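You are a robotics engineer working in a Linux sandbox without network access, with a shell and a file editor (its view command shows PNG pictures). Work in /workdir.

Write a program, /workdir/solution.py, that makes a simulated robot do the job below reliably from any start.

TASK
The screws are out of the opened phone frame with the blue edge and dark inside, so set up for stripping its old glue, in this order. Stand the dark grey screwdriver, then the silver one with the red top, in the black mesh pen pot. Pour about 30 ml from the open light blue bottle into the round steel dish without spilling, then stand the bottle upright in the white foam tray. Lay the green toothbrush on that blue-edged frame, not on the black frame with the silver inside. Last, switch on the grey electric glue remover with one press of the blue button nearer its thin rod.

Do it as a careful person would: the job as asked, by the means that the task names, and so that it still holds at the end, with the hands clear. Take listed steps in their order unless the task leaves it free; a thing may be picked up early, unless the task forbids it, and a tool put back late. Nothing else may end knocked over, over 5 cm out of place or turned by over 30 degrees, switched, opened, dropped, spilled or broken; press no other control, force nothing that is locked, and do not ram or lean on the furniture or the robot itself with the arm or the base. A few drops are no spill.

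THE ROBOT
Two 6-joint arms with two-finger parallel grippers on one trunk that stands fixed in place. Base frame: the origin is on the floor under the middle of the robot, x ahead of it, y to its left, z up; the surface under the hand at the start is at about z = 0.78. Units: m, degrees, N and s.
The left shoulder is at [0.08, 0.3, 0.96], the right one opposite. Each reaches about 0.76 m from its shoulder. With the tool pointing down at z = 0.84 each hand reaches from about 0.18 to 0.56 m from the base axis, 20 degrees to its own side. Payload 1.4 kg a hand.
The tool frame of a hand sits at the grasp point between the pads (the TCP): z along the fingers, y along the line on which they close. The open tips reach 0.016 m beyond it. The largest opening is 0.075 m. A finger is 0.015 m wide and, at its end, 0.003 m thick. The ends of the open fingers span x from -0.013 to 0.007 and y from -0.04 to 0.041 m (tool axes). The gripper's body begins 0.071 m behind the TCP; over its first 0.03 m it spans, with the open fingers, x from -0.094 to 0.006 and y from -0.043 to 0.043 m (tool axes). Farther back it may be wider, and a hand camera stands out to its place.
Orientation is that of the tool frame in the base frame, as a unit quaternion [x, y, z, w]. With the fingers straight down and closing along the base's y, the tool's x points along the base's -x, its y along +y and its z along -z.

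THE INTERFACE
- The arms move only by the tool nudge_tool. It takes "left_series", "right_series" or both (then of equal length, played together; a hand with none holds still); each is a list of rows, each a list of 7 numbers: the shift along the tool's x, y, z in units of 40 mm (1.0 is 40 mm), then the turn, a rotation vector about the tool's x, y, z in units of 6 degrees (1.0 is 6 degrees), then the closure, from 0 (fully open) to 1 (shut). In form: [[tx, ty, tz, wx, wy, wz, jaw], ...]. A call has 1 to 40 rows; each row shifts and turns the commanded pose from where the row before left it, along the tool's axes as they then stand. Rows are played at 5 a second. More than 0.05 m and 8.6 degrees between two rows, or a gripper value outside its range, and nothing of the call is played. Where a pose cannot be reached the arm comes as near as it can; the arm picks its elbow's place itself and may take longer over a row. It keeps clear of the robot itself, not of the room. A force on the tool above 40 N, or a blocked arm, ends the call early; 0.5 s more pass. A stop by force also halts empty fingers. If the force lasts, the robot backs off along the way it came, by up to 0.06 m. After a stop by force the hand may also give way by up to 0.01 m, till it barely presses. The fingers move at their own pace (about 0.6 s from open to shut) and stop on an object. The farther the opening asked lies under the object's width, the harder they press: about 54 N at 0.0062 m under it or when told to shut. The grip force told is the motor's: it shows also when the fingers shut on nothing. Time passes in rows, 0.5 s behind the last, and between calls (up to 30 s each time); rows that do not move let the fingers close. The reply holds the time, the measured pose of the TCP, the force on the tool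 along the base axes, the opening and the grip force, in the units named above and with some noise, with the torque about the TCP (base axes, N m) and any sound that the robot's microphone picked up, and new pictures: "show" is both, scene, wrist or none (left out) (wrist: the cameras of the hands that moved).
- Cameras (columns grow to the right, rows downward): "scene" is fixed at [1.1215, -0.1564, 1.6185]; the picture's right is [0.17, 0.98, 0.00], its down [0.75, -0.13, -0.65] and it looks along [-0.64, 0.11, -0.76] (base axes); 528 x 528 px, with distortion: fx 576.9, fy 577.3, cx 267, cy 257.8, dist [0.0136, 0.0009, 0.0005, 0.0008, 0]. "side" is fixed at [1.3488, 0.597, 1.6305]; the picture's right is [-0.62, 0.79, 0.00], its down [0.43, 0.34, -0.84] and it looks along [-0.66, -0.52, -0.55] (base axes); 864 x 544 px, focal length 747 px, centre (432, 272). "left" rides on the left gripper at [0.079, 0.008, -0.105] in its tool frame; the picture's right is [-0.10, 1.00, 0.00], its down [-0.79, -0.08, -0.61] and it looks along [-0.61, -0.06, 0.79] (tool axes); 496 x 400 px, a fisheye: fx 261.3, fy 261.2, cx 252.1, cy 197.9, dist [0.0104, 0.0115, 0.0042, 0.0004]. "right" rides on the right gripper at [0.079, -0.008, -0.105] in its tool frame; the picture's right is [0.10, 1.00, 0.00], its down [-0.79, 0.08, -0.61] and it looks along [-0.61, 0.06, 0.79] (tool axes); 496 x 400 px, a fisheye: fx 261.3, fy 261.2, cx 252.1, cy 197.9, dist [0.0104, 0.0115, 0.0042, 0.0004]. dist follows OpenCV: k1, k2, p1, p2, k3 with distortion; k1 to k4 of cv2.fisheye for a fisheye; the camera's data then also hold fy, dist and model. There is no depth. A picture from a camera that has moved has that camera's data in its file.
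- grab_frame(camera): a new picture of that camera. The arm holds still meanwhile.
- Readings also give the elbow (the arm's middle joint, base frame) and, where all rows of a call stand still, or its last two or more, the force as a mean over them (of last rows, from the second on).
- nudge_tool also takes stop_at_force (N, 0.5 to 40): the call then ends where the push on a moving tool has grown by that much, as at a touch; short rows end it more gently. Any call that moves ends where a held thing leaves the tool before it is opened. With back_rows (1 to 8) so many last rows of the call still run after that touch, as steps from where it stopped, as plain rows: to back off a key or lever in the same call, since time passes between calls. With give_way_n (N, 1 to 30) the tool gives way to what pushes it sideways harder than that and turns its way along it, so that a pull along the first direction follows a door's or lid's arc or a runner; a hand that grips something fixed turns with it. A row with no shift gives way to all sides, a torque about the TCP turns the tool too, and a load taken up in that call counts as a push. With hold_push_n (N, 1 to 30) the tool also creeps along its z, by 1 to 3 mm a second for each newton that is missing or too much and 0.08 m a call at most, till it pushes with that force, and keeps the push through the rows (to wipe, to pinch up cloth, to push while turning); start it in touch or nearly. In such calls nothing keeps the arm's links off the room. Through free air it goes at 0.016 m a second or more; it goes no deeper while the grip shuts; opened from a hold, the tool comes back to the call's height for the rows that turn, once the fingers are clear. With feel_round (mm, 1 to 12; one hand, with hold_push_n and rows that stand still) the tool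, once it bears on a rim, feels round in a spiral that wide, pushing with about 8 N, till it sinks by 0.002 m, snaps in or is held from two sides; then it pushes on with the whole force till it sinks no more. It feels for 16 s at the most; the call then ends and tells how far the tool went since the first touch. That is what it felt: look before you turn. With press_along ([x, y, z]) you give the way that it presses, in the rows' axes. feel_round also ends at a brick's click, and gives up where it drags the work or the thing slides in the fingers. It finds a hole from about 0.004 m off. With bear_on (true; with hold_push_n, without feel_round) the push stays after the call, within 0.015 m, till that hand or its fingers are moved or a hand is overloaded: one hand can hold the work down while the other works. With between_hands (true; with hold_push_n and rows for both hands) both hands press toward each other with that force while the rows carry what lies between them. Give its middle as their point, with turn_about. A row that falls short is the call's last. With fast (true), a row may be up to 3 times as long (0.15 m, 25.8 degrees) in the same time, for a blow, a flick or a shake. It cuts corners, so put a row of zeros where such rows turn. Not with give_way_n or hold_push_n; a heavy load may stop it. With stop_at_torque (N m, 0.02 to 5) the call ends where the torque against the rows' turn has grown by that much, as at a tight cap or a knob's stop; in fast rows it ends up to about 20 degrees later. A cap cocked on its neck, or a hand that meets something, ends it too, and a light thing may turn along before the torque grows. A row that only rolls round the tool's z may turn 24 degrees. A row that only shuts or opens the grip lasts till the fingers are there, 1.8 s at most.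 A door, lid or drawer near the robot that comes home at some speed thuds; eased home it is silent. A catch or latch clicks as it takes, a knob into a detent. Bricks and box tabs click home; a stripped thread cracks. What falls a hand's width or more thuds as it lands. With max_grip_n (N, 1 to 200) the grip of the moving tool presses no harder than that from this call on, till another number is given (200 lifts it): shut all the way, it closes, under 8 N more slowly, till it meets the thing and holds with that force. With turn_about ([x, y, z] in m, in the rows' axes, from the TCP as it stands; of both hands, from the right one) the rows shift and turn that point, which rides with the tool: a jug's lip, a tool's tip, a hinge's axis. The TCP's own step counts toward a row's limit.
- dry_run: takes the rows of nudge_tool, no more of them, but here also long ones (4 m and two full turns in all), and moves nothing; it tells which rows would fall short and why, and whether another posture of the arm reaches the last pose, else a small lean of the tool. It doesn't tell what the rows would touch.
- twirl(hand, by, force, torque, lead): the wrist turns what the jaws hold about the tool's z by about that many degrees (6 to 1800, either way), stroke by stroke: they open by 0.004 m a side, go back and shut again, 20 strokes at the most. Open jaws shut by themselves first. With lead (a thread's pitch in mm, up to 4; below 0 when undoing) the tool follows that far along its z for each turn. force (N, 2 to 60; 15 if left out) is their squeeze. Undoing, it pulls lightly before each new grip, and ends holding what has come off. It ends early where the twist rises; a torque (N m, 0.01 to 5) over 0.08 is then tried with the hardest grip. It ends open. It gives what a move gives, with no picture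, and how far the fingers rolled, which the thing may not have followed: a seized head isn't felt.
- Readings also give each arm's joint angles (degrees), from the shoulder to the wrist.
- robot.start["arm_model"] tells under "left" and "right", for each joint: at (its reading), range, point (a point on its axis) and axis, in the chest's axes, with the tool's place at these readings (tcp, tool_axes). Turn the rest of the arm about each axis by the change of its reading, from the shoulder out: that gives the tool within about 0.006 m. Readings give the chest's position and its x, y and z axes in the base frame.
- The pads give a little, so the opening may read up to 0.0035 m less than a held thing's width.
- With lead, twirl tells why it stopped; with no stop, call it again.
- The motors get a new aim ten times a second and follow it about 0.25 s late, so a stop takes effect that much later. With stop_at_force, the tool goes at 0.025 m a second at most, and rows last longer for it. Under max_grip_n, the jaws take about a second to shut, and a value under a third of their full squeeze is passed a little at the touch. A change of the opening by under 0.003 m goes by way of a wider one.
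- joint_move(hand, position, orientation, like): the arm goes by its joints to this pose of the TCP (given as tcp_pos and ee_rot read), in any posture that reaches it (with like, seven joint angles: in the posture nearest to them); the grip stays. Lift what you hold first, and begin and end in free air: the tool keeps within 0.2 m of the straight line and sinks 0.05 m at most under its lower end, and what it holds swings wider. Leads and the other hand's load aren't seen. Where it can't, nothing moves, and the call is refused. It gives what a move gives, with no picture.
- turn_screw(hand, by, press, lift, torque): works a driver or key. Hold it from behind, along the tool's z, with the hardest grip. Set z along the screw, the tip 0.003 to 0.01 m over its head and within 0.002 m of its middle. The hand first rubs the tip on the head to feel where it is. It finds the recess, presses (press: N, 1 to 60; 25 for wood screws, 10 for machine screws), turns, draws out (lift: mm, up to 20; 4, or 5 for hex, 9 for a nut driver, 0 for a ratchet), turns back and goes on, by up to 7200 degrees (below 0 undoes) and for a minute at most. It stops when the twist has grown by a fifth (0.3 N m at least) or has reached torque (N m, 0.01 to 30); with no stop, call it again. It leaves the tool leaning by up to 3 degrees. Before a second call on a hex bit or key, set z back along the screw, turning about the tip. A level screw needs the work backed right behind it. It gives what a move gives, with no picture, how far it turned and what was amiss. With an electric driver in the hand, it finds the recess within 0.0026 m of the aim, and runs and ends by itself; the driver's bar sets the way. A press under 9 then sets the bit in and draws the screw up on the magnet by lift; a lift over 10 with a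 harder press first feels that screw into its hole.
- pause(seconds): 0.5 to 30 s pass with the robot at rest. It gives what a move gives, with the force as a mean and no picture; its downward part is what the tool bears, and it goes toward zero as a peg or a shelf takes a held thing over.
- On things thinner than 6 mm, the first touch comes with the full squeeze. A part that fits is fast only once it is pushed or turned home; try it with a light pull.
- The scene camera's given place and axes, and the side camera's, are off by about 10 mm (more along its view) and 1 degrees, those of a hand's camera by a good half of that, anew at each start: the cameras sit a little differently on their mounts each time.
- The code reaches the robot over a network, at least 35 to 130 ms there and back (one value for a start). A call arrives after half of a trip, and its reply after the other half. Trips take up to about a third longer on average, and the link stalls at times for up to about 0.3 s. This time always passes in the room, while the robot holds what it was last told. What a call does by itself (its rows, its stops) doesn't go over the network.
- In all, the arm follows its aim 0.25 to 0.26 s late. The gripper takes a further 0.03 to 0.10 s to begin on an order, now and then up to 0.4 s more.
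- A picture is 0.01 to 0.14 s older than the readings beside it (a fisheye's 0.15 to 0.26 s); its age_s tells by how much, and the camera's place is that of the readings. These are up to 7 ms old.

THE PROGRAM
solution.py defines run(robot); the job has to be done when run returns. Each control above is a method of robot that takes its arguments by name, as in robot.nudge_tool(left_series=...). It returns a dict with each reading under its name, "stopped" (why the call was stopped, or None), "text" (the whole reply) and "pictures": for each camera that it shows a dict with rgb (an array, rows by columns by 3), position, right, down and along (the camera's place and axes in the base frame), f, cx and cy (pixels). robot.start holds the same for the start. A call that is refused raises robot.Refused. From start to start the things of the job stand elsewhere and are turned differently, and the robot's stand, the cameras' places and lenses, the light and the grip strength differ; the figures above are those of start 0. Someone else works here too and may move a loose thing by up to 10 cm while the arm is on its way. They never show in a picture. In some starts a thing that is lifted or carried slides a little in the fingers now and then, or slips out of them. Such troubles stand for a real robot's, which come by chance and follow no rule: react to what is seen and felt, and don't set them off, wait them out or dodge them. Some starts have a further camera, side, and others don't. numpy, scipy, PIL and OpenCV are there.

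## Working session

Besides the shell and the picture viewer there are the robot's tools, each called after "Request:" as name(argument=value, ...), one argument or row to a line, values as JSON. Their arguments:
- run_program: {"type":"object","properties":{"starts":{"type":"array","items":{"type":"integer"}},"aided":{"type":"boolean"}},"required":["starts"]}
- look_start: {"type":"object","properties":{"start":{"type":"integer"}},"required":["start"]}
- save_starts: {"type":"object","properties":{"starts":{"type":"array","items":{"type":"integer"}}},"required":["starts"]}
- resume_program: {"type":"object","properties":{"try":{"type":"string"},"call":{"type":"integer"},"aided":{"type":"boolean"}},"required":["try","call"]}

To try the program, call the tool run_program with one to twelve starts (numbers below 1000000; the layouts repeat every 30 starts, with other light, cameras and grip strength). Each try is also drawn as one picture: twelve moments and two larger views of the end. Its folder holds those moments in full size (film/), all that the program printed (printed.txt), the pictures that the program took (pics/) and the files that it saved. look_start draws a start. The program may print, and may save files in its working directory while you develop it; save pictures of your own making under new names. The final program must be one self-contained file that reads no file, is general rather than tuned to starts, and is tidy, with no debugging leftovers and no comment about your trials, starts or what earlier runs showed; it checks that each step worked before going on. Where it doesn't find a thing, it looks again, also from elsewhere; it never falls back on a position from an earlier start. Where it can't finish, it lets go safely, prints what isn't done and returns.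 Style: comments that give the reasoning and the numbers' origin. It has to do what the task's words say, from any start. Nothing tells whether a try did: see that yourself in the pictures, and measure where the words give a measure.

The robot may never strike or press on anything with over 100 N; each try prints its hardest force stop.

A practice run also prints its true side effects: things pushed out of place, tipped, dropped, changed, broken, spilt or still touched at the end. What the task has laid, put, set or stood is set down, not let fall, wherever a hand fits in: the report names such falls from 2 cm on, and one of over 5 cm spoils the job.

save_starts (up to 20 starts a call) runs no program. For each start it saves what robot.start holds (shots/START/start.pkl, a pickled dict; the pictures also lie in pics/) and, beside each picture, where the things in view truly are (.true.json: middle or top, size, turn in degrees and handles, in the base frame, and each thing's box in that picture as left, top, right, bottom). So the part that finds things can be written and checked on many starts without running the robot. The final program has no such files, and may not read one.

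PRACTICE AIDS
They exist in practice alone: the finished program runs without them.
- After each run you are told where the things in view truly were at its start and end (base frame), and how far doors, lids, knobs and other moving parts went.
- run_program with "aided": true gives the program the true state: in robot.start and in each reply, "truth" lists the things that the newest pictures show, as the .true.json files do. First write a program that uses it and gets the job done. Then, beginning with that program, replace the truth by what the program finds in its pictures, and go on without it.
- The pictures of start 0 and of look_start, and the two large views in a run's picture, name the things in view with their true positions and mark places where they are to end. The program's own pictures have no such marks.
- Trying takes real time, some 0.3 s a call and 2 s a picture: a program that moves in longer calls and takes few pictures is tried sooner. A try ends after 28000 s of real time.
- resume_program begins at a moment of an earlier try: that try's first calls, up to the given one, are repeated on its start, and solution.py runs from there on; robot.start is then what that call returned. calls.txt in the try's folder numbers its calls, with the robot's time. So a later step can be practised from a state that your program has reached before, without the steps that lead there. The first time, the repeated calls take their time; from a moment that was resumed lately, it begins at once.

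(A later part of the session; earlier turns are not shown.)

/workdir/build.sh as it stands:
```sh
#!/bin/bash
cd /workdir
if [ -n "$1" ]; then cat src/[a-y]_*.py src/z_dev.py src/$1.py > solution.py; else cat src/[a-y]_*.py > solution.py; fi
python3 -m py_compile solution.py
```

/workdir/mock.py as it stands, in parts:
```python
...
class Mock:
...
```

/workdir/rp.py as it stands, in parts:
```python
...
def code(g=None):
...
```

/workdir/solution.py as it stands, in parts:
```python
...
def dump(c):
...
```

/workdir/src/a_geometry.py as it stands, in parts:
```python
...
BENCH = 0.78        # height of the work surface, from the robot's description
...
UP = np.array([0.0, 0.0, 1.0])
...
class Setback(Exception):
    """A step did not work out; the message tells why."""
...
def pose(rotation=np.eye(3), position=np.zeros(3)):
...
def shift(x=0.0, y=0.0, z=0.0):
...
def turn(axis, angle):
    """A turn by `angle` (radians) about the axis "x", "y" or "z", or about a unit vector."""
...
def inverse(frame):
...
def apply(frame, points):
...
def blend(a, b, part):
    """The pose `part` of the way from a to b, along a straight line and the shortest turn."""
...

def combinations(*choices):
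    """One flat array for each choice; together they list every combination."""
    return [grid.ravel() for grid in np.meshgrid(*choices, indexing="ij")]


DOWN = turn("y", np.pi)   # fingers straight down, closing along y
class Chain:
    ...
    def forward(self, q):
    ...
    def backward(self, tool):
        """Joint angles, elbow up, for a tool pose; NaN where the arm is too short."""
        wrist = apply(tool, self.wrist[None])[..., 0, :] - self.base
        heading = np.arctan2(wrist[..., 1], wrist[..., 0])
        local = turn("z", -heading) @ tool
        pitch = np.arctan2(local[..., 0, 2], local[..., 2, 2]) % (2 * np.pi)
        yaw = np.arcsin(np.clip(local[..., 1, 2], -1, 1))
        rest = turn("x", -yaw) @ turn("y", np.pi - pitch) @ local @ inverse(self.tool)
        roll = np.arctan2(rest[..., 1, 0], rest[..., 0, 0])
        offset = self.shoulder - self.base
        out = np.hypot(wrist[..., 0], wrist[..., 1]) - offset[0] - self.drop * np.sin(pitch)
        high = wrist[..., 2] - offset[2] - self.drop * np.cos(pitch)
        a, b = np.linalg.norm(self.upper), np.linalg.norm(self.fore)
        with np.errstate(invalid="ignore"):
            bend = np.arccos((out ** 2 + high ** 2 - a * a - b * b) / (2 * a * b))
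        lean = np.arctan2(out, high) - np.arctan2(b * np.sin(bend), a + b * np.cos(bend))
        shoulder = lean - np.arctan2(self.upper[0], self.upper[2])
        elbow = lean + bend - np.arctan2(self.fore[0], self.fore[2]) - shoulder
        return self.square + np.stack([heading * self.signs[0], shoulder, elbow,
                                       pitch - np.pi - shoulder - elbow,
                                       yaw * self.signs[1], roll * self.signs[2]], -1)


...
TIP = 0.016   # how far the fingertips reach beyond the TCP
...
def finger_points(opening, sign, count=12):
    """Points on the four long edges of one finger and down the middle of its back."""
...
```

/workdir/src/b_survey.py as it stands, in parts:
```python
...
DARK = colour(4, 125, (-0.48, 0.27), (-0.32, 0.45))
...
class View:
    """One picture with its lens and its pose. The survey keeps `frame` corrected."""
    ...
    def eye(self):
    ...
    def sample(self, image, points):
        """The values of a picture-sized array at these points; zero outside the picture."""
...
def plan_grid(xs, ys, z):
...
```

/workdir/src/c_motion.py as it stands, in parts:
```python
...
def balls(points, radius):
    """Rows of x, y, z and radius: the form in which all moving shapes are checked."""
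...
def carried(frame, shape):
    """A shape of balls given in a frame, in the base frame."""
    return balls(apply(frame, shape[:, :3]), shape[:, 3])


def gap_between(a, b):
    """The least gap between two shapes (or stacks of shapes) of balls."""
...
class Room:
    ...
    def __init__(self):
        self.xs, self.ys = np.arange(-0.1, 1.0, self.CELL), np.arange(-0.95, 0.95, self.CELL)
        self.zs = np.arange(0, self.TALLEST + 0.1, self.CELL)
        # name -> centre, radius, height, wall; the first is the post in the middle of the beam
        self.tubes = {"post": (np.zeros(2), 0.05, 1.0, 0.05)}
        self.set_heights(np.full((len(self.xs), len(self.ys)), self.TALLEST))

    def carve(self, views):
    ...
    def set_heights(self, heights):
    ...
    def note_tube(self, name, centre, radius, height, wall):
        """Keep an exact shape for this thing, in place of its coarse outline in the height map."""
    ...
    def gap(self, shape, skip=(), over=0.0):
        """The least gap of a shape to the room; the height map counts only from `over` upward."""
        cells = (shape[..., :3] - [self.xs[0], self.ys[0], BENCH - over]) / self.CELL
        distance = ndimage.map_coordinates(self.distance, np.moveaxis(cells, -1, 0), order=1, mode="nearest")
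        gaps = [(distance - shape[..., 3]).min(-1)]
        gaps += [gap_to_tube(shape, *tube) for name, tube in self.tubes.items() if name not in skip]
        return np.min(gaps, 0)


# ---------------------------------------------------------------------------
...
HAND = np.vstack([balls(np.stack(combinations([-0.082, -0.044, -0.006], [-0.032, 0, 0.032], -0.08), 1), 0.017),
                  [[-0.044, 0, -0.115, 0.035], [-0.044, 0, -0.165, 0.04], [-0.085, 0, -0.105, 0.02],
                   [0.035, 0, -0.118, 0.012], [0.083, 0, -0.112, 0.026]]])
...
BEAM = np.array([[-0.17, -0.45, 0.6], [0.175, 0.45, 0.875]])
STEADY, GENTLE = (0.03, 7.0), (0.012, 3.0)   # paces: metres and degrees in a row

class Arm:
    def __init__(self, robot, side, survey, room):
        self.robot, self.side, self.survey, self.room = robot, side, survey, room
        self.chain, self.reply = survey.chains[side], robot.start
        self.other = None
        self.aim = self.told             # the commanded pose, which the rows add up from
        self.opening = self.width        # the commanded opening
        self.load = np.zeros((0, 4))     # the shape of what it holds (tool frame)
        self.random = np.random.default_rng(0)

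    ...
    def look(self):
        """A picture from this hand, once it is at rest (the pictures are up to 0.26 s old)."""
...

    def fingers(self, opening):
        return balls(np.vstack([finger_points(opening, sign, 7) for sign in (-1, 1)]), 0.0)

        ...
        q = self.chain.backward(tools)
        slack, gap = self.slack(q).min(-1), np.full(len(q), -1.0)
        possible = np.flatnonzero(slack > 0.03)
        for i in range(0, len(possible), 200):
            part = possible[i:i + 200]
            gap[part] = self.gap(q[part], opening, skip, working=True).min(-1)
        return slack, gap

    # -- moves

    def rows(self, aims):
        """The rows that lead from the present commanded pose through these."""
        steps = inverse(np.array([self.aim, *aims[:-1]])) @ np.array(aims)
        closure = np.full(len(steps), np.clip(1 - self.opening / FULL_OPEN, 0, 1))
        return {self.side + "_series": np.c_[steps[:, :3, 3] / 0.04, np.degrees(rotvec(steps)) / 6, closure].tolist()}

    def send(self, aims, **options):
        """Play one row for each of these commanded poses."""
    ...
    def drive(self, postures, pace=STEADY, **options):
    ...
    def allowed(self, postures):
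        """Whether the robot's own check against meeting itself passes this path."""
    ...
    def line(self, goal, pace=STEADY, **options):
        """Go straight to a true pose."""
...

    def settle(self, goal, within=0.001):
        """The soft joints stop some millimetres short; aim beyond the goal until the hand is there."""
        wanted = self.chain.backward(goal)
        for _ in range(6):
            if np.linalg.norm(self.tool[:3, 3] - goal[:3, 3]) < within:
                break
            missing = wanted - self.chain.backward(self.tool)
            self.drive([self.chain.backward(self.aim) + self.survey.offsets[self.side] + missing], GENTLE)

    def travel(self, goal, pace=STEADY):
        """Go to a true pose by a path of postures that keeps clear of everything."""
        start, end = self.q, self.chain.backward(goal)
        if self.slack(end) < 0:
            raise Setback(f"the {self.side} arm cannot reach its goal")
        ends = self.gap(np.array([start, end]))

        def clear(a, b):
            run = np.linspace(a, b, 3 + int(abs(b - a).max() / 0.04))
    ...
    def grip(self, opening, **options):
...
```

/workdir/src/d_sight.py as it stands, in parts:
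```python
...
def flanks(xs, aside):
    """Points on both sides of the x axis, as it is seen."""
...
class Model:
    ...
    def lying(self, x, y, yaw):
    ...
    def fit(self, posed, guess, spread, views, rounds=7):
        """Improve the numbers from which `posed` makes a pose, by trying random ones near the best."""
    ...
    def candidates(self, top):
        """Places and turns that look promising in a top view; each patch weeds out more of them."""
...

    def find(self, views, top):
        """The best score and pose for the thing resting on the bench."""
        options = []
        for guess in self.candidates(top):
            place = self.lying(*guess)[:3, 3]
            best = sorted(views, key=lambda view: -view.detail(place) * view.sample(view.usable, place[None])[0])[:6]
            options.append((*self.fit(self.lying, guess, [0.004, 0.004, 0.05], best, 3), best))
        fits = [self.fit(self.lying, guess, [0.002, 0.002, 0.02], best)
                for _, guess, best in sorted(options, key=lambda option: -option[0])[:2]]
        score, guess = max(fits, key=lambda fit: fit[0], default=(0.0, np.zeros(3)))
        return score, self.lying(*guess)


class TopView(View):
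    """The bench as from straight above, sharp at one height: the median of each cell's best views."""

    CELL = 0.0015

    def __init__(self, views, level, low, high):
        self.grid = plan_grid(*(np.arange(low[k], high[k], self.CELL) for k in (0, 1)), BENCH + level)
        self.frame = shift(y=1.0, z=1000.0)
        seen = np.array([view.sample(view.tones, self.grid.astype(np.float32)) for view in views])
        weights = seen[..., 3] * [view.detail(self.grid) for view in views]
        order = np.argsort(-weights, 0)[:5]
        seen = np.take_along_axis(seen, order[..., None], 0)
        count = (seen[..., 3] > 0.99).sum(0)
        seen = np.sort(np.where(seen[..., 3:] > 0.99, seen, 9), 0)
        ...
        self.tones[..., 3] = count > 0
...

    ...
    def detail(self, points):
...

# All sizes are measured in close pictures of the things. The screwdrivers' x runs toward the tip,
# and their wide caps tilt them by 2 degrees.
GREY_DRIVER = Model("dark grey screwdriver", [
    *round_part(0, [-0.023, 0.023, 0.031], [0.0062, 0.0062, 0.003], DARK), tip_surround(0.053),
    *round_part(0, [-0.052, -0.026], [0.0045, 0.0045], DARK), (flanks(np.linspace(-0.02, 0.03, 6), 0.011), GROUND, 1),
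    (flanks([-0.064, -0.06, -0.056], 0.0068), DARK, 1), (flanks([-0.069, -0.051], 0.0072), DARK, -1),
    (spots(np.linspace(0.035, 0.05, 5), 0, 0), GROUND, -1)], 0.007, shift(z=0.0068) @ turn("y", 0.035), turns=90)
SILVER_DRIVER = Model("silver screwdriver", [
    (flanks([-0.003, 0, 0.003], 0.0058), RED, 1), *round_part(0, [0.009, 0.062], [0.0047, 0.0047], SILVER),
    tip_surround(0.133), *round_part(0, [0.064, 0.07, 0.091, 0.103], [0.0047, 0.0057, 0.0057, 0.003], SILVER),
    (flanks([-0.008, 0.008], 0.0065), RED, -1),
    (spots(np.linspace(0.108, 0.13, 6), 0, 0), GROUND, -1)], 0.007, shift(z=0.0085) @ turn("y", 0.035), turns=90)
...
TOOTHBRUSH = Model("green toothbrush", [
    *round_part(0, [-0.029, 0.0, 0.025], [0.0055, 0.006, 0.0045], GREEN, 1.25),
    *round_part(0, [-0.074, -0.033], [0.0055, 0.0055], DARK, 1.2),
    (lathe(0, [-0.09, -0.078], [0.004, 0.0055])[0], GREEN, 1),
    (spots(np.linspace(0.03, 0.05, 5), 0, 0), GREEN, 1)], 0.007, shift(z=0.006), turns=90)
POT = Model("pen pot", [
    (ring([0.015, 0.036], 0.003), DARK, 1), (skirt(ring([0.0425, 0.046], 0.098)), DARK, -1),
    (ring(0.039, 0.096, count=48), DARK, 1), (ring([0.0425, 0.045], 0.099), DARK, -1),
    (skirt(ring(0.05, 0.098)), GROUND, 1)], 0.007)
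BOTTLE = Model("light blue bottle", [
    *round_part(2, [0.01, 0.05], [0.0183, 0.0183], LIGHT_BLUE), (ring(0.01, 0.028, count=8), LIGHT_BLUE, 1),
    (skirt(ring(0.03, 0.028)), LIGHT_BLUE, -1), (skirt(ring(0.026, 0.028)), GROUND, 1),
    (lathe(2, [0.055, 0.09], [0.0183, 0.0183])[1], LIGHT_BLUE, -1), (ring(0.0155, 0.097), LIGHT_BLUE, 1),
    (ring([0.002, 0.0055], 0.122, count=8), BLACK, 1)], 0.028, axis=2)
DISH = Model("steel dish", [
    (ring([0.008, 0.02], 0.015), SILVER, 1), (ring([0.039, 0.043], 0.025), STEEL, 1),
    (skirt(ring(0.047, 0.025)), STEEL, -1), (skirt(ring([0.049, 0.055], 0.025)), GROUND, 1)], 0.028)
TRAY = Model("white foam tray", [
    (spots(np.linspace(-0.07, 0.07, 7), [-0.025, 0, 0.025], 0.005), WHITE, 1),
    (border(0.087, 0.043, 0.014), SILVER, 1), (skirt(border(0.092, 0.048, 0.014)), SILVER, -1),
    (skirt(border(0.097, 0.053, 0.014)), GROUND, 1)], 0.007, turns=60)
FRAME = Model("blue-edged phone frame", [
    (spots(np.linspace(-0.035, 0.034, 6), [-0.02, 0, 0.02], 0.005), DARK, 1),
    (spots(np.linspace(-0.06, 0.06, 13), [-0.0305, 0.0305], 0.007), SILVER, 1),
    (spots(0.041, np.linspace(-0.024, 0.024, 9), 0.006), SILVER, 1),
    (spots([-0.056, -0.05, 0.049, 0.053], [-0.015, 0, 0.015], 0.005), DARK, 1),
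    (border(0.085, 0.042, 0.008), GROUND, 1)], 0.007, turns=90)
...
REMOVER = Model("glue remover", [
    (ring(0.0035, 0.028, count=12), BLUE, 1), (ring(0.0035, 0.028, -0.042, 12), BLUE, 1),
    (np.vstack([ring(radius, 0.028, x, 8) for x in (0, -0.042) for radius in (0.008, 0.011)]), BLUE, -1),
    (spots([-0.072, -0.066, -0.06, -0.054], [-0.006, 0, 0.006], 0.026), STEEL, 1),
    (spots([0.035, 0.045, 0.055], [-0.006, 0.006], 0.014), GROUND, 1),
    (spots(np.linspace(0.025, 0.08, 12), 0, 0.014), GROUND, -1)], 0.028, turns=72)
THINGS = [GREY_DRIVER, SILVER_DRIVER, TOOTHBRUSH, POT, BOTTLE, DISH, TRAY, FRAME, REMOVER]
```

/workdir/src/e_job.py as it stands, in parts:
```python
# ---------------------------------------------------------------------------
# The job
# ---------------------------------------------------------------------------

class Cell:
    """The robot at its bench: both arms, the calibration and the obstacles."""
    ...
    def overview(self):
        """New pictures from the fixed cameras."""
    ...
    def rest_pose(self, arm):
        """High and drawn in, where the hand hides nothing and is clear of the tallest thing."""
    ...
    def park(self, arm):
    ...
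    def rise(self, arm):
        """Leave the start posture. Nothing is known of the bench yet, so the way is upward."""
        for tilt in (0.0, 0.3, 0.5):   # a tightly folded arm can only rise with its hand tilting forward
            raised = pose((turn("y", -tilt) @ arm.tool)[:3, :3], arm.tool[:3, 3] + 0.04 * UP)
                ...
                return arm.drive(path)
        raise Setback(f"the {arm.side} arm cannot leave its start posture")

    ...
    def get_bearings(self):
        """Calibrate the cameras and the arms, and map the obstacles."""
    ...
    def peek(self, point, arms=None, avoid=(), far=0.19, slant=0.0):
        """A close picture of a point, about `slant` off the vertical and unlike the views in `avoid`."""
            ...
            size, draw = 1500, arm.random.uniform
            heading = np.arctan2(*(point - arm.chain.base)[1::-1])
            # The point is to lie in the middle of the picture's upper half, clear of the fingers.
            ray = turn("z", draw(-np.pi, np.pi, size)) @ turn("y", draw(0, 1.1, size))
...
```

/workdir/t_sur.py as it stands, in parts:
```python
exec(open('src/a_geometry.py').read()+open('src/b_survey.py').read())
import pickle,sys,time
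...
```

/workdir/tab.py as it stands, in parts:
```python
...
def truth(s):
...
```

```bash
cd /workdir; python3 - <<'E'
import re
def sub(f,a,b,n=1):
    s=open(f).read(); assert s.count(a)>=1,(f,a); open(f,'w').write(s.replace(a,b) if n==0 else s.replace(a,b,n))
M='src/c_motion.py'
sub(M,'return balls(apply(frame, shape[:, :3]), shape[:, 3])','return balls(apply(frame, shape[..., :3]), shape[..., 3])')
sub(M,'''        self.tubes = {"post": (np.zeros(2), 0.05, 1.0, 0.05)}
''','''        self.tubes = {"post": (np.zeros(2), 0.05, 1.0, 0.05)}
        self.shapes = {}   # name -> balls
''')
sub(M,'''        return np.min(gaps, 0)

''','''        gaps += [gap_between(shape, other) for name, other in self.shapes.items() if name not in skip]
        return np.min(gaps, 0)

''')
s=open(M).read()
a=s.index('    def fingers(self, opening):');b=s.index('    # -- moves')
s=s[:a]+'''    def gap(self, q, opening=None, load=None, skip=(), working=False):
        """The least gap of the arm and its load to anything; -1 where the robot would balk.

        When `working`, the fingers and the load may come down among flat things (up to 4 cm).
        """
        tool, limbs = self.chain.forward(q), self.limbs(q)
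        opening, load = self.width if opening is None else opening, self.load if load is None else load
        fingers = balls(np.vstack([finger_points(opening, sign, 10) for sign in (-1, 1)]), 0.0)
        hand, slim = carried(tool, HAND), np.concatenate([carried(tool, fingers), carried(tool, load)], -2)
        whole = np.concatenate([hand, slim[..., ::7, :], limbs[..., -1:, :]], -2)
        to_beam = np.linalg.norm(whole[..., :3] - np.clip(whole[..., :3], *BEAM), axis=-1) - whole[..., 3]
        own = np.min([to_beam.min(-1), gap_between(whole, limbs[..., :4, :]) - 0.02,
                      gap_between(whole[..., len(HAND) - 1:-1, :], limbs[..., 4:9, :]) - 0.015], 0)
        others = np.vstack([self.other.limbs(self.other.q), carried(self.other.tool, HAND[-5:]),
                            carried(self.other.tool, np.array([[0, 0, -0.02, 0.05]]))])
        gap = np.min([self.room.gap(np.concatenate([hand, limbs[..., 4:, :]], -2)),
                      self.room.gap(slim, skip, 0.04 if working else 0.0),
                      gap_between(np.concatenate([whole, limbs[..., 4:, :]], -2), others) - 0.02], 0)
        return np.where(own > 0, gap, -1)

    def merit(self, legs):
        """How good each of many plans is: 0 is barely possible and 1 is comfortable.

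        A leg is: tool poses (plans, steps, 4, 4), the opening, the load, and the things to be touched.
        """
        postures = [self.chain.backward(leg[0]) for leg in legs]
        slack = np.min([self.slack(q).min(-1) for q in postures], 0)
        merit = slack - 10
        possible = np.flatnonzero(slack > 0.03)[:500]
        for part in (possible[i:i + 100] for i in range(0, len(possible), 100)):
            gaps = [self.gap(q[part], opening, load if load.ndim == 2 else load[part, None], skip, True).min(-1)
                    for q, (_, opening, load, skip) in zip(postures, legs)]
            terms = np.array([slack[part] / 0.25, *(np.maximum(gap, -0.1) / 0.018 for gap in gaps)])
            merit[part] = np.minimum(terms.min(0), 1) + 0.1 * np.minimum(terms, 1.5).mean(0)
        return merit

'''+s[b:]
sub_old=s[s.index('    def settle('):s.index('    def travel(')]
s=s.replace(sub_old,'''    def settle(self, goal, within=0.001):
        """The soft joints stop some millimetres short; aim beyond the goal until the hand is there."""
        wanted = self.chain.backward(goal)
        for _ in range(5):
            aim = self.chain.backward(self.aim) + 0.85 * (wanted - self.chain.backward(self.tool))
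            lead = np.linalg.norm((self.chain.forward(aim) - self.survey.uncorrect(self.side, goal))[:3, 3])
            # Friction and sag make up 12 mm at most; a longer lead would be pressing on something.
            if np.linalg.norm((self.tool - goal)[:3, 3]) < within or not lead < 0.016:
                break
            self.drive([aim + self.survey.offsets[self.side]], GENTLE)
        return np.linalg.norm((self.tool - goal)[:3, 3])

''').replace("self.survey.uncorrect(self.side, goal)","self.chain.forward(wanted - self.survey.offsets[self.side])")
s=s.replace("self.load = np.zeros((0, 4))     # the shape","self.load = NOTHING              # the shape")
s=s.replace("STEADY, GENTLE =","NOTHING = np.zeros((0, 4))\nSTEADY, GENTLE =")
open(M,'w').write(s)

J='src/e_job.py'
s=open(J).read()
a=s.index('        for tilt in (0.0, 0.3, 0.5):');b=s.index('        raise Setback(f"the {arm.side} arm cannot leave')
s=s[:a]+'''        for tilt in (0.0, 0.2, 0.3):   # a tightly folded arm can only rise with its hand tilting forward
            raised = pose((turn("y", -tilt) @ arm.tool)[:3, :3], arm.tool[:3, 3] + 0.04 * UP)
            path = arm.chain.backward(np.array([raised, self.rest_pose(arm), self.rest_pose(arm)]))
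            path[1, 3] = path[:, 3].min()   # and the elbow has to open before the wrist bends
            if not np.isnan(path).any() and arm.allowed(path):
                return arm.drive(path)
'''+s[b:]
s=s.replace('''# The job
# ---------------------------------------------------------------------------

class Cell''','''# Getting to know the bench
# ---------------------------------------------------------------------------

class Cell''')
open(J,'w').write(s)

S='src/d_sight.py'
s=open(S).read()
a=s.index('    def find(self, views, top):');b=s.index('class TopView')
s=s[:a]+'''    def refit(self, frame, views, spread=0.002, rounds=7):
        """The best score and resting pose near this one."""
        place = frame[:3, 3]
        views = sorted(views, key=lambda view: -view.detail(place) * view.sample(view.usable, place[None])[0])[:6]
        spread = [spread, spread, 12 * spread] if self.turns > 1 else [2 * spread, 2 * spread, 0]
        score, guess = self.fit(self.lying, np.r_[place[:2], heading(frame)], spread, views, rounds)
        return score, self.lying(*guess)

    def find(self, views, top):
        """Scores and poses at which the thing may be resting on the bench, the best first."""
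        rough = [self.refit(self.lying(*guess), views, 0.004, 3) for guess in self.candidates(top)]
        rough.sort(key=lambda fit: -fit[0])
        return sorted((self.refit(frame, views) for _, frame in rough[:3]), key=lambda fit: -fit[0])


'''+s[b:]
s=s.replace(''' (flanks([-0.069, -0.051], 0.0072), DARK, -1),''','')
open(S,'w').write(s)
sub('src/a_geometry.py','def combinations(','''def heading(frame):
    """The direction of a frame's x axis, seen from above."""
    return np.arctan2(frame[..., 1, 0], frame[..., 0, 0])


def apart(a, b):
    return np.linalg.norm(a[..., :3, 3] - b[..., :3, 3], axis=-1)


def combinations(''')
sub('src/a_geometry.py','heading = np.arctan2(wrist','bearing = np.arctan2(wrist')
sub('src/a_geometry.py','turn("z", -heading)','turn("z", -bearing)')
sub('src/a_geometry.py','[heading * self.signs[0]','[bearing * self.signs[0]')
sub(J,'''            heading = np.arctan2(*(point - arm.chain.base)[1::-1])
''','')
E
cat > src/f_steps.py <<'E'


# ---------------------------------------------------------------------------
# Ways to grasp and to put down. Each is a function of a few free numbers, with their bounds.
# ---------------------------------------------------------------------------

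def rod(axis, places, radii):
    """Balls that fill a round thing."""
    along = np.linspace(places[0], places[-1], 2 + int((places[-1] - places[0]) / 0.008))
    return balls(along[:, None] * np.eye(3)[axis], np.interp(along, places, radii))


SHAPES = {GREY_DRIVER: rod(0, [-0.06, -0.05, 0.023, 0.034, 0.053], [0.009, 0.006, 0.006, 0.002, 0.002]),
          SILVER_DRIVER: rod(0, [0.0, 0.01, 0.095, 0.106, 0.133], [0.0075, 0.005, 0.006, 0.002, 0.002]),
          TOOTHBRUSH: rod(0, [-0.09, 0.09], [0.008, 0.008]),
          BOTTLE: rod(2, [0.012, 0.09, 0.108, 0.116], [0.019, 0.019, 0.011, 0.011])}
TUBES = {POT: (0.04, 0.098, 0.003), BOTTLE: (0.019, 0.123, 0.019), DISH: (0.046, 0.025, 0.046)}   # radius, height, wall
# Where a slim thing is pinched, and its width there. The screwdrivers are held just below their
# caps, so that their tips reach the pot's floor while the fingers are at its rim.
PINCHES = {GREY_DRIVER: (-0.04, 0.009), SILVER_DRIVER: (0.022, 0.0094), TOOTHBRUSH: (0.0, 0.015)}
BOTTLE_WIDTH, BOTTLE_LIP = 0.0365, np.array([0.009, 0, 0.122])


def optimise(merit, bounds, random):
    """The numbers with the highest merit: one wide random search, then ever closer ones."""
    low, high = np.array(bounds, float).T
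    trials = random.uniform(low, high, (1000 * len(low), len(low)))
    for spread in (0.1, 0.06, 0.03, 0.015, 0.0):
        values = merit(trials.T)
        best = trials[np.argsort(-values)[:10]]
        trials = np.clip(np.repeat(best, 20, 0) + spread * (high - low) * random.normal(size=(200, len(low))), low, high)
        trials[::20] = best
    return values.max(), best[0]


def pinch(frame, along):
    """Across a slim thing, with the hand tilted along it and the fingertips 1 mm over the bench."""
    middle = apply(frame, np.array([[along, 0, 0]]))[0]

    def tools(tilt, flip):
        depth = (middle[2] - BENCH - 0.001 - 0.005 * abs(np.sin(tilt))) / np.cos(tilt)   # the tip is 10 mm wide
        return (pose(position=middle) @ turn("z", heading(frame) + np.pi * np.round(flip)) @ turn("y", tilt)
                @ DOWN @ shift(x=-0.001, z=depth - TIP))
    return tools, [(-0.75, 0.75), (0, 1)]


def clasp(frame):
    """Round the bottle's body, slanting down from any side."""
    def tools(side, tilt, height):
        return (pose(position=frame[:3, 3]) @ turn("z", side) @ shift(z=height) @ turn("y", -tilt)
                @ DOWN @ shift(x=0.002, z=-0.002))
    return tools, [(-np.pi, np.pi), (0.8, 1.2), (0.05, 0.08)]


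def into_pot(pot, model):
    """Down along its own axis, until the tip is 2 mm over the pot's floor (4 mm thick)."""
    def frames(direction, lean, spin, back, aside):
        stood = (pose(position=pot[:3, 3]) @ turn("z", direction) @ shift(-back, aside, 0.006) @ turn("y", lean)
                 @ turn("z", spin) @ turn("y", np.pi / 2) @ shift(x=-SHAPES[model][-1, 0]))
        return stood[..., None, :, :] @ shift(x=np.array([-0.125, -0.08, -0.03, 0]))
    aside = 0.0 if model is GREY_DRIVER else 0.022
    return frames, [(-np.pi, np.pi), (0.2, 0.4), (-np.pi, np.pi), (0.01, 0.024), (-aside, aside)]


def onto_frame(frame):
    """Middle on middle and lengthwise, either way round; the frame's top is 11 mm over the bench."""
    def frames(flip, askew):
        laid = frame @ turn("z", np.pi * np.round(flip) + askew) @ shift(z=0.011 + 0.007)
        return laid[..., None, :, :] @ shift(z=np.array([0.04, 0]))
    return frames, [(0, 1), (-0.2, 0.2)]


def into_tray(tray):
    """Upright near the tray's middle; its floor is 4 mm over the bench."""
    def frames(along, spin):
        return (tray @ shift(x=along, z=0.004) @ turn("z", spin))[..., None, :, :] @ shift(z=np.array([0.035, 0]))
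    return frames, [(-0.025, 0.025), (-np.pi, np.pi)]


def over_dish(dish, tilts=np.radians([0, 30, 55, 75, 90, 105])):
    """Tilting about the lip, which stays over the dish, as low as the bottle's foot allows."""
    def frames(direction, spin, more_spin, height):
        direction, spin, more_spin, height = (np.asarray(v)[..., None] for v in (direction, spin, more_spin, height))
        lip = np.maximum(height, 0.037 + 0.122 * np.cos(tilts) + 0.009 * np.sin(tilts))
        return (pose(position=dish[:3, 3]) @ turn("z", direction) @ shift(x=-0.01, z=lip) @ turn("y", tilts)
                @ pose(position=-BOTTLE_LIP) @ turn("z", spin + more_spin * tilts))
    return frames, [(-np.pi, np.pi), (-np.pi, np.pi), (-0.6, 0.6), (0.055, 0.09)]


# ---------------------------------------------------------------------------
# The job
# ---------------------------------------------------------------------------

class Job(Cell):
    SURE = 0.68   # things score 0.8 and more in close pictures, and other things under 0.6

    def __init__(self, robot):
        super().__init__(robot)
        self.places = {}
        self.random = np.random.default_rng(0)

    def note(self, model, frame):
        self.places[model] = frame
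        if model in TUBES:
            self.room.note_tube(model.name, frame[:2, 3], *TUBES[model])

    def take_stock(self):
        views = self.survey.views
        tops = {level: TopView(views, level, (0.05, -0.9), (0.9, 0.7)) for level in {m.level for m in THINGS}}
        for model in THINGS:
            found = model.find(views, tops[model.level])
            if found:
                self.note(model, found[0][1])

    def locate(self, model):
        """Where a thing is now, from new close pictures; they are returned too."""
        for _ in range(4):
            guess = self.places[model]
            middle = apply(guess, SHAPES[model][:, :3]).mean(0) if model in SHAPES else guess[:3, 3]
            views = [self.peek(middle)]
            views.append(self.peek(middle, avoid=views, slant=0.6))
            score, frame = model.refit(guess, views, 0.003)
            if score < 0.8:
                found = model.find(views, TopView(views, model.level, middle[:2] - 0.2, middle[:2] + 0.2))
                score, frame = max([(score, frame), *found], key=lambda fit: fit[0])
            note("locate", model, score, frame)
            if score > self.SURE:
                self.note(model, frame)
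                if apart(frame, guess) < 0.04:
                    return frame, views
        raise Setback(f"the {model.name} is not to be found")

    # -- planning

    def legs(self, model, hold, goals, numbers, release):
        """The legs of putting a thing down; `hold` is its pose in the hand."""
        legs, load = [], carried(hold, SHAPES[model])
        for frames, bounds in goals:
            tools = frames(*numbers[:len(bounds)]) @ inverse(hold)[..., None, :, :]
            legs.append((tools, release, load, (BOTTLE.name,) if model is BOTTLE else ()))
            numbers = numbers[len(bounds):]
        away = 0.05 if model is BOTTLE else 0.015
        return legs + [(tools[..., (-1, 0), :, :] @ shift(z=-away), release, NOTHING, (model.name,))]

    def plan_grasp(self, model, frame, grasp, goals, opening, release):
        """The arm and the grasp with which both taking the thing and putting it down go best."""
        tools, bounds = grasp
        options = []
        for arm in self.arms.values():
            def merit(numbers):
                tool = tools(*numbers[:len(bounds)])
                taking = tool[:, None] @ shift(z=np.array([-0.06, 0])), opening, NOTHING, (model.name,)
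                return arm.merit([taking, *self.legs(model, inverse(tool) @ frame, goals, numbers[len(bounds):], release)])
            value, numbers = optimise(merit, bounds + [b for _, more in goals for b in more], self.random)
            note("plan", model, arm.side, value, numbers)
            options.append((value, arm, tools(*numbers[:len(bounds)])))
        value, arm, tool = max(options, key=lambda option: option[0])
        if value < 0.1:
            raise Setback(f"no hand can take the {model.name} to its place")
        return arm, tool

    def plan_put(self, arm, model, hold, goal, release):
        value, numbers = optimise(lambda numbers: arm.merit(self.legs(model, hold, [goal], numbers, release)),
                                  goal[1], self.random)
        note("put", model, arm.side, value, numbers)
        if value < 0.05:
            raise Setback(f"the {model.name} cannot be put down as it is held")
        return numbers, [leg[0] for leg in self.legs(model, hold, [goal], numbers, release)]

    def elbow_room(self, model, frame, views):
        """The opening and the sideways shift that fit between a slim thing and its neighbours."""
        along, width = PINCHES[model]
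        steps, edges = np.arange(width / 2 + 0.004, width / 2 + 0.024, 0.001), []
        for sign in (-1, 1):
            points = apply(frame, plan_grid(along + np.array([-0.006, 0, 0.006]), sign * steps, 0))
            bare = np.max([view.sample(view.ground, points).mean(0) for view in views], 0) > 0.5
            free = steps[np.argmin(np.r_[bare[:-1], False])]
            # The fingertip is 4 mm thick; it goes midway, but 3 to 9 mm from the thing.
            edges.append(sign * np.clip((width / 2 + free - 0.004) / 2, width / 2 + 0.003, width / 2 + 0.009))
        return edges[1] - edges[0], np.mean(edges)

    # -- taking and putting down

    def take(self, arm, model, frame, tool, opening, width, aside=0.0):
        """Grasp a thing and lift it; returns its pose in the hand."""
        hold = inverse(tool) @ frame
        self.park(arm.other)
        arm.opening = max(opening, 0.05)
        arm.travel(tool @ shift(z=-0.06))
        view = arm.look()
        score, seen = model.refit(frame, [view])
        note("hover", model, score, seen)
        if score < 0.55 or apart(seen, frame) > 0.012:
            raise Setback(f"the {model.name} is no longer where it was")
        # This picture is taken in nearly the posture of the grasp, so it has the last word sideways.
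        across = tool[:3, 1] * ((seen @ inverse(hold) - tool)[:3, 3] @ tool[:3, 1])
        tool = pose(position=across + aside * frame[:3, 1]) @ tool
        arm.opening = opening
        arm.line(tool @ shift(z=-0.025))
        arm.settle(tool @ shift(z=-0.02), 0.002)
        miss = arm.settle(tool)
        note("down", model, miss, arm.tool)
        if miss > 0.004:
            raise Setback(f"something is in the way of the fingers at the {model.name}")
        arm.grip(0.0)
        note("shut", model, arm.width)
        if not width - 0.005 < arm.width < width + 0.004:
            raise Setback(f"the fingers did not close on the {model.name}")
        hold = inverse(arm.tool) @ pose(position=arm.tool[:3, 1] * ((arm.tool - seen)[:3, 3] @ arm.tool[:3, 1])) @ frame
        hold[1, 3] = 0   # the fingers centre it
        arm.load = carried(hold, SHAPES[model])
        self.room.tubes.pop(model.name, None)
        arm.line(shift(z=0.04) @ arm.tool, GENTLE)
        note("lifted", model, arm.width, arm.look())
        return hold

    def put(self, arm, model, run, away, release):
        if model is BOTTLE:
            arm.line(run[0], GENTLE)
        else:
            arm.travel(run[0])
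        arm.settle(run[0], 0.003)
        note("above", model, arm.width, arm.look(), self.overview())
        arm.line(blend(run[-1], run[0], 0.008 / apart(run[-1], run[0])), GENTLE)
        miss = arm.settle(run[-1], 0.0015)
        note("there", model, miss, arm.look(), self.overview())
        arm.grip(release)
        arm.load = NOTHING
        for tool in away:
            arm.line(tool, GENTLE)

    def move_slim(self, model, target, way):
        release = PINCHES[model][1] + 0.018
        place, _ = self.locate(target)
        frame, views = self.locate(model)
        opening, aside = self.elbow_room(model, frame, views)
        note("room", opening, aside)
        for arm in self.arms.values():
            self.park(arm)
        arm, tool = self.plan_grasp(model, frame, pinch(frame, PINCHES[model][0]), [way(place)], opening, release)
        hold = self.take(arm, model, frame, tool, opening, PINCHES[model][1], aside)
        numbers, (run, away) = self.plan_put(arm, model, hold, way(place), release)
        self.put(arm, model, run, away, release)
        return numbers

    # -- the steps

    def stand_grey_driver(self):
        direction = self.move_slim(GREY_DRIVER, POT, lambda pot: into_pot(pot, GREY_DRIVER))[0]
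        # It topples the way it leant, until it spans the pot from the floor's edge to the rim.
        leaning = pose(position=self.places[POT][:3, 3]) @ turn("z", direction) @ shift(-0.036, 0, 0.004) @ turn("y", 0.66)
        self.room.shapes["in the pot"] = carried(leaning, rod(2, [0, 0.03, 0.115], [0.002, 0.006, 0.009]))
        note("after", self.peek(self.places[POT][:3, 3] + 0.05 * UP))

    def stand_silver_driver(self):
        self.move_slim(SILVER_DRIVER, POT, lambda pot: into_pot(pot, SILVER_DRIVER))
        self.room.note_tube("screwdrivers", self.places[POT][:2, 3], 0.055, 0.14, 0.055)
        self.room.shapes.clear()
        note("after", self.peek(self.places[POT][:3, 3] + 0.05 * UP))

    def lay_toothbrush(self):
        self.move_slim(TOOTHBRUSH, FRAME, onto_frame)
        note("after", self.peek(self.places[FRAME][:3, 3]))

    def switch_on(self):
        frame, views = self.locate(REMOVER)
        for arm in self.arms.values():
            self.park(arm)

        def tools(spin, pitch, roll):
            slanted = turn("z", spin) @ turn("y", pitch) @ turn("x", roll) @ DOWN
            # The lowest part of the shut fingertips (10 by 6 mm) is to meet the button's middle.
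            low = np.clip(-10 * slanted[..., 2, :2], -1, 1) * [0.005, 0.003]
            return pose(position=frame[:3, 3] + 0.028 * UP) @ slanted @ shift(-0.001 - low[..., 0], -low[..., 1], -TIP)

        options = []
        for arm in self.arms.values():
            def merit(numbers):
                run = shift(z=np.array([0.05, -0.003])) @ tools(*numbers)[:, None]
                return arm.merit([(run, 0.0, NOTHING, ())]) - 0.5 * np.hypot(*numbers[1:])
            value, numbers = optimise(merit, [(-np.pi, np.pi), (-0.5, 0.5), (-0.3, 0.3)], self.random)
            note("plan", arm.side, value, numbers)
            options.append((value, arm, tools(*numbers)))
        _, arm, tool = max(options, key=lambda option: option[0])
        arm.opening = 0.05
        arm.travel(shift(z=0.05) @ tool)
        score, seen = REMOVER.refit(frame, [arm.look()])
        note("hover", REMOVER, score, seen)
        arm.grip(0.0)
        arm.line(shift(z=0.02) @ tool, GENTLE)
        arm.settle(shift(z=0.012) @ tool, 0.002)
        arm.settle(shift(z=0.005) @ tool)
        start = arm.aim
        for depth in np.arange(0.002, 0.0181, 0.002):
            arm.send([shift(z=-depth) @ start])
            note("press", depth, (arm.tool - tool)[:3, 3], arm.reply["text"][-120:] if "sound" in arm.reply["text"] else "", arm.reply[arm.side + "_ft_force"])
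        arm.line(shift(z=0.05) @ tool, GENTLE)
        note("after", self.peek(frame[:3, 3]))
E
cat > src/z_dev.py <<'E'

import pickle, time, traceback, io, sys, glob
class Rec:
    def __init__(s,robot): s.robot=robot;s.start=robot.start;s.Refused=robot.Refused;s.log=[('start',{},robot.start)];s.truth={};s.base=0;s.see(robot.start)
    def see(s,r):
        for t in r.get('truth',None) or []:
            o=s.truth.get(t['name'])
            if o and 'centre' in t and np.linalg.norm(np.subtract(o['centre'],t['centre']))>.01: P('   [truth]',t['name'],o['centre'],'->',t['centre'],t.get('yaw'),t.get('tilt'),'call',s.base+len(s.log)-1)
            if not(o and 'centre' in t) or np.linalg.norm(np.subtract(o['centre'],t['centre']))>.01: s.truth[t['name']]=t
    def __getattr__(s,n):
        def f(**k):
            r=getattr(s.robot,n)(**k);s.log.append((n,k,r));s.see(r)
            if r.get('stopped') or any('sound' in key or 'heard' in key for key in r): P('   [call %d]'%(s.base+len(s.log)-1),r.get('stopped'),{key:v for key,v in r.items() if 'sound' in key or 'heard' in key})
            return r
        return f
    def save(s): pickle.dump(s.log,open('log.pkl','wb'))
np.set_printoptions(suppress=True,precision=3,linewidth=200)
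F=open('out.txt','w');NV=[0];REC=[None]
def P(*a): print(*a,file=F,flush=True)
def show(a):
    if isinstance(a,Model): return a.name
    if isinstance(a,View):
        NV[0]+=1;cv2.imwrite('v%03d.png'%NV[0],a.lens['rgb'][...,::-1]);pickle.dump((a.camera,a.lens,a.told_tool,a.tool,a.frame,None),open('v%03d.pkl'%NV[0],'wb'));return '<v%03d %s>'%(NV[0],a.camera)
    if isinstance(a,list) and a and isinstance(a[0],View): return ' '.join(map(show,a))
    if isinstance(a,np.ndarray) and a.shape==(4,4): return '(%.1f %.1f %.1f |%.0f)'%(*(1000*a[:3,3]),np.degrees(heading(a)))
    if isinstance(a,(float,np.floating)): return '%.4f'%a
    return str(a)
def note(*a): P('%4d %4.0f'%(REC[0].base+len(REC[0].log)-1,time.process_time()) if REC[0] else '',*map(show,a))
def _view(t):
    cam,lens,tt,tool,frame,wob,us=t;v=View(cam,lens);v.told_tool,v.tool,v.frame,v.wobble=tt,tool,frame,wob;v.usable=us.astype(np.float32);v.tones[...,3]=v.usable;v.bench*=v.usable;v.ground*=v.usable;return v
class Pk(pickle.Pickler):
    def persistent_id(s,o):
        if isinstance(o,Rec): return 'robot'
        if isinstance(o,Model): return [k for k,v in globals().items() if v is o][0]
        if (isinstance(o,type) or o is _view) and globals().get(o.__name__) is o and o.__module__==Rec.__module__: return o.__name__
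    def reducer_override(s,o):
        if type(o) is View: return _view,((o.camera,o.lens,o.told_tool,o.tool,o.frame,o.wobble,o.usable.astype(np.uint8)),)
        return NotImplemented
def load(path,robot):
    class Un(pickle.Unpickler):
        def persistent_load(s,k): return robot if k=='robot' else globals()[k]
    n,job=Un(open(path,'rb')).load()
    if robot is not None: robot.base=n
    return job
def check(job,name):
    n=job.robot.base+len(job.robot.log)-1;Pk(open('ck_%s.pkl'%name,'wb')).dump((n,job));P('== checkpoint',name,'call',n)
def run(robot):
    robot=REC[0]=Rec(robot)
    try: exp(robot)
    except Exception: P(traceback.format_exc()); print('EXC')
    finally: robot.save()
E
cat > src/z_exp.py <<'E'
def exp(robot):
    j=Job(robot);j.get_bearings();j.take_stock()
    for m,f in j.places.items(): note(m,f)
    for n in ('stand_grey_driver','stand_silver_driver','lay_toothbrush','switch_on'):
        check(j,n);getattr(j,n)()
    check(j,'end')
E
./build.sh z_exp; cat > t_plan.py <<'E'
import rp,sys,time,numpy as np,tab,mock
g=rp.code(globals())
def note(*a): print('   ',*[x.name if isinstance(x,Model) else np.round(x,2) if not isinstance(x,str) else x for x in a])
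def truth_places(s):
    T=tab.truth(s);out={}
    for m,n,off,dy in ((GREY_DRIVER,'grey precision screwdriver',0,0),(SILVER_DRIVER,'silver precision screwdriver',-.069,0),(TOOTHBRUSH,'cleaning toothbrush',0,0),(POT,'pen pot',0,0),(BOTTLE,'alcohol bottle',0,0),(DISH,'steel screw dish',0,0),(TRAY,'foam screen tray',0,0),(FRAME,'blue phone frame',0,90)):
        t=T[n];y=np.radians(t['yaw']+dy);c=t.get('centre',t.get('top'))
        out[m]=m.lying(c[0]+off*np.cos(y),c[1]+off*np.sin(y),y)
    return out
def setup(s):
    j=Job(mock.Mock(s,globals()));j.room.set_heights(np.full(j.room.heights.shape,.025)*(j.room.xs[:,None]>.1))
    for m,f in truth_places(s).items(): j.note(m,f)
    for a in j.arms.values(): a.drive([a.chain.backward(j.rest_pose(a))])
    return j
if __name__=='__main__':
  for s in map(int,sys.argv[1:]):
    j=setup(s);pl=j.places;print(s);t=time.time()
    for m,goal in ((GREY_DRIVER,into_pot(pl[POT],GREY_DRIVER)),(SILVER_DRIVER,into_pot(pl[POT],SILVER_DRIVER)),(TOOTHBRUSH,onto_frame(pl[FRAME]))):
        try: j.plan_grasp(m,pl[m],pinch(pl[m],PINCHES[m][0]),[goal],.025,.028)
        except Setback as e: print(e)
    try: j.plan_grasp(BOTTLE,pl[BOTTLE],clasp(pl[BOTTLE]),[over_dish(pl[DISH]),into_tray(pl[TRAY])],.07,.06)
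    except Setback as e: print(e)
    print(time.time()-t)
E
python3 t_plan.py 0 15 19 2>&1 | cut -c1-170
```

```text
0
    plan dark grey screwdriver left -0.13 [-0.15  0.88 -0.68  0.4  -3.01  0.01  0.  ]
    plan dark grey screwdriver right -11.0 [-0.69  0.69  2.25  0.36  2.21  0.02  0.  ]
no hand can take the dark grey screwdriver to its place
    plan silver screwdriver left 0.88 [-0.02  0.73 -0.65  0.29 -3.14  0.02  0.  ]
    plan silver screwdriver right -11.0 [-0.3   0.29 -2.48  0.39  1.05  0.02 -0.02]
    plan green toothbrush left 1.08 [-0.57  0.    0.37 -0.13]
    plan green toothbrush right -11.0 [-0.56  0.94  0.8  -0.08]
    plan light blue bottle left -11.0 [ 3.05  1.17  0.06 -3.13 -0.74 -0.31  0.07  0.02 -2.79]
    plan light blue bottle right 0.38 [-0.23  0.96  0.08  1.89 -2.38  0.55  0.07  0.01  1.18]
2.339353084564209
15
    plan dark grey screwdriver left -1.48 [-0.6   1.   -1.86  0.4   3.05  0.01  0.  ]
    plan dark grey screwdriver right 0.35 [-0.58  0.3   1.3   0.4  -3.13  0.02  0.  ]
    plan silver screwdriver left -10.55 [ 0.65  0.45 -1.61  0.37 -1.87  0.01 -0.01]
    plan silver screwdriver right 0.29 [-0.22  0.97  0.82  0.4  -3.14  0.02 -0.02]
    plan green toothbrush left -11.0 [ 0.73  0.99  0.39 -0.18]
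    plan green toothbrush right 1.08 [ 0.3   0.15  0.32 -0.19]
    plan light blue bottle left -11.0 [ 3.05  1.17  0.06 -3.13 -0.74 -0.31  0.07  0.02 -2.79]
    plan light blue bottle right 0.39 [-2.14  0.87  0.08  0.82  0.22  0.27  0.07  0.02 -2.58]
2.6110920906066895
19
    plan dark grey screwdriver left 0.33 [-0.57  0.23  0.66  0.38  3.14  0.02  0.  ]
    plan dark grey screwdriver right 0.24 [-0.56  0.37  1.95  0.33  3.14  0.01  0.  ]
    plan silver screwdriver left 0.86 [-0.08  0.59 -0.86  0.31 -3.14  0.02 -0.  ]
    plan silver screwdriver right -11.0 [ 0.15  0.37  1.07  0.21 -1.73  0.01  0.01]
    plan green toothbrush left 1.08 [-0.36  0.2   0.03  0.01]
    plan green toothbrush right -11.0 [-0.56  0.94  0.8  -0.08]
    plan light blue bottle left -11.0 [ 3.05  1.17  0.06 -3.13 -0.74 -0.31  0.07  0.02 -2.79]
    plan light blue bottle right 0.38 [ 1.2   0.96  0.07  1.64  2.45 -0.2   0.08  0.   -1.09]
2.6861679553985596
```

```bash
cd /workdir; cat > t_why.py <<'E'
from t_plan import *
def why(arm,legs):
    for tools,opening,load,skip in legs:
        tools=tools.reshape(-1,4,4);load=load.reshape(-1,4)
        for T in tools:
            q=arm.chain.backward(T);limbs=arm.limbs(q);room=arm.room
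            fing=carried(T,balls(np.vstack([finger_points(opening, sign, 10) for sign in (-1, 1)]), 0.0))
            f=lambda sh,*a:'%4.0f'%(1000*room.gap(sh,*a)) if len(sh) else '   -'
            print('   tcp',np.round(T[:3,3]*1000),'tilt %3.0f'%np.degrees(np.arccos(-T[2,2])),'q',np.round(np.degrees(q)),'slack %.2f'%arm.slack(q),'gap %4.0f'%(1000*arm.gap(q,opening,load,skip,True)),'body',f(carried(T,HAND[:-2])),'cam',f(carried(T,HAND[-2:])),'limb',f(limbs[4:]),'fing',f(fing,skip,.04),'load',f(carried(T,load),skip,.04))
def best(j,arm,m,grasp,goals,opening,release):
    tools,bounds=grasp;frame=j.places[m]
    def legs(numbers):
        tool = tools(*numbers[:len(bounds)])
        taking = tool[...,None,:,:] @ shift(z=np.array([-0.06, 0])), opening, NOTHING, (m.name,)
        return [taking, *j.legs(m, inverse(tool) @ frame, goals, numbers[len(bounds):], release)]
    v,n=optimise(lambda n:arm.merit(legs(n)),bounds + [b for _, more in goals for b in more], j.random)
    print(m.name,arm.side,round(v,2),n);why(arm,legs(n))
if __name__=='__main__':
    s=int(sys.argv[1]);j=setup(s);pl=j.places
    m=GREY_DRIVER;best(j,j.arms[sys.argv[2]],m,pinch(pl[m],PINCHES[m][0]),[into_pot(pl[POT],m)],.025,.028)
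    m=BOTTLE;best(j,j.arms['right'],m,clasp(pl[m]),[over_dish(pl[DISH]),into_tray(pl[TRAY])],.07,.06)
E
python3 t_why.py 0 left
```

```text
dark grey screwdriver left -0.13 [-0.146  0.883 -0.68   0.4   -3.012  0.011  0.   ]
   tcp [413. 139. 857.] tilt   8 q [ 26.  31.  92.  49.  86. -29.] slack 0.67 gap   48 body   55 cam  126 limb  121 fing   49 load    -
   tcp [418. 132. 798.] tilt   8 q [ 27.  38.  95.  39.  86. -28.] slack 0.85 gap   -3 body   -3 cam   66 limb   62 fing    4 load    -
   tcp [520. -16. 990.] tilt  74 q [ 36.  20. 108. -22.  95.  -2.] slack 1.14 gap   21 body  122 cam   44 limb  189 fing  109 load   21
   tcp [506.  -5. 949.] tilt  74 q [ 36.  22. 118. -33.  94.  -2.] slack 0.96 gap    5 body   81 cam   24 limb  183 fing   65 load    5
   tcp [491.   7. 903.] tilt  74 q [ 36.  25. 126. -45.  94.  -2.] slack 0.75 gap    3 body   37 cam   25 limb  148 fing   15 load    3
   tcp [482.  15. 875.] tilt  74 q [ 36.  29. 130. -52.  94.  -2.] slack 0.62 gap   -3 body   15 cam   -3 limb  127 fing   -1 load    2
   tcp [470.  22. 880.] tilt  74 q [ 36.  26. 134. -53.  94.  -2.] slack 0.61 gap    2 body   28 cam    2 limb  138 fing    2 load    -
   tcp [508.  -8. 995.] tilt  74 q [ 36.  17. 112. -23.  95.  -2.] slack 1.10 gap   54 body  127 cam   54 limb  189 fing  109 load    -
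light blue bottle right 0.38 [ 0.153  0.944  0.077  1.511 -2.084 -0.089  0.081  0.009  0.835]
   tcp [ 568. -299.  892.] tilt  54 q [ -2.  24. 112.  -9.  81.  -6.] slack 1.11 gap   60 body   84 cam   60 limb  164 fing   98 load    -
   tcp [ 616. -291.  856.] tilt  54 q [ -1.  37. 100. -11.  82.  -6.] slack 1.31 gap   25 body   26 cam   25 limb  111 fing   54 load    -
   tcp [ 637. -190.  893.] tilt  54 q [  6.  41.  83.   5.  68. -17.] slack 1.01 gap    5 body   32 cam   58 limb  140 fing   74 load    5
   tcp [ 635. -212.  893.] tilt  43 q [ 13.  44.  74.  20.  95. -32.] slack 0.85 gap   22 body   59 cam   65 limb  164 fing   59 load   22
   tcp [ 634. -223.  877.] tilt  47 q [ 18.  50.  70.  21. 118. -43.] slack 0.79 gap   37 body   64 cam   71 limb  164 fing   37 load   43
   tcp [ 634. -226.  859.] tilt  57 q [ 22.  58.  68.  14. 136. -54.] slack 0.74 gap   20 body   49 cam   77 limb  129 fing   20 load   35
   tcp [ 634. -225.  871.] tilt  67 q [ 24.  62.  68.   7. 148. -66.] slack 0.53 gap   28 body   30 cam   89 limb   98 fing   28 load   46
   tcp [ 634. -221.  883.] tilt  78 q [ 25.  65.  71. -14. 158. -88.] slack 0.36 gap   10 body   12 cam  103 limb   65 fing   10 load   55
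   tcp [ 717. -330.  895.] tilt  54 q [ -7.  62.  43.  25.  65. -19.] slack 0.31 gap   34 body   34 cam   54 limb  149 fing  117 load   48
   tcp [ 717. -330.  860.] tilt  54 q [ -7.  64.  48.  18.  65. -19.] slack 0.41 gap   11 body   10 cam   29 limb  118 fing   82 load   13
   tcp [ 680. -346.  890.] tilt  54 q [-10.  51.  65.  15.  64. -21.] slack 0.70 gap   33 body   33 cam   58 limb  152 fing  112 load    -
   tcp [ 680. -346.  925.] tilt  54 q [-10.  50.  60.  22.  64. -21.] slack 0.61 gap   63 body   63 cam   86 limb  183 fing  146 load    -
```

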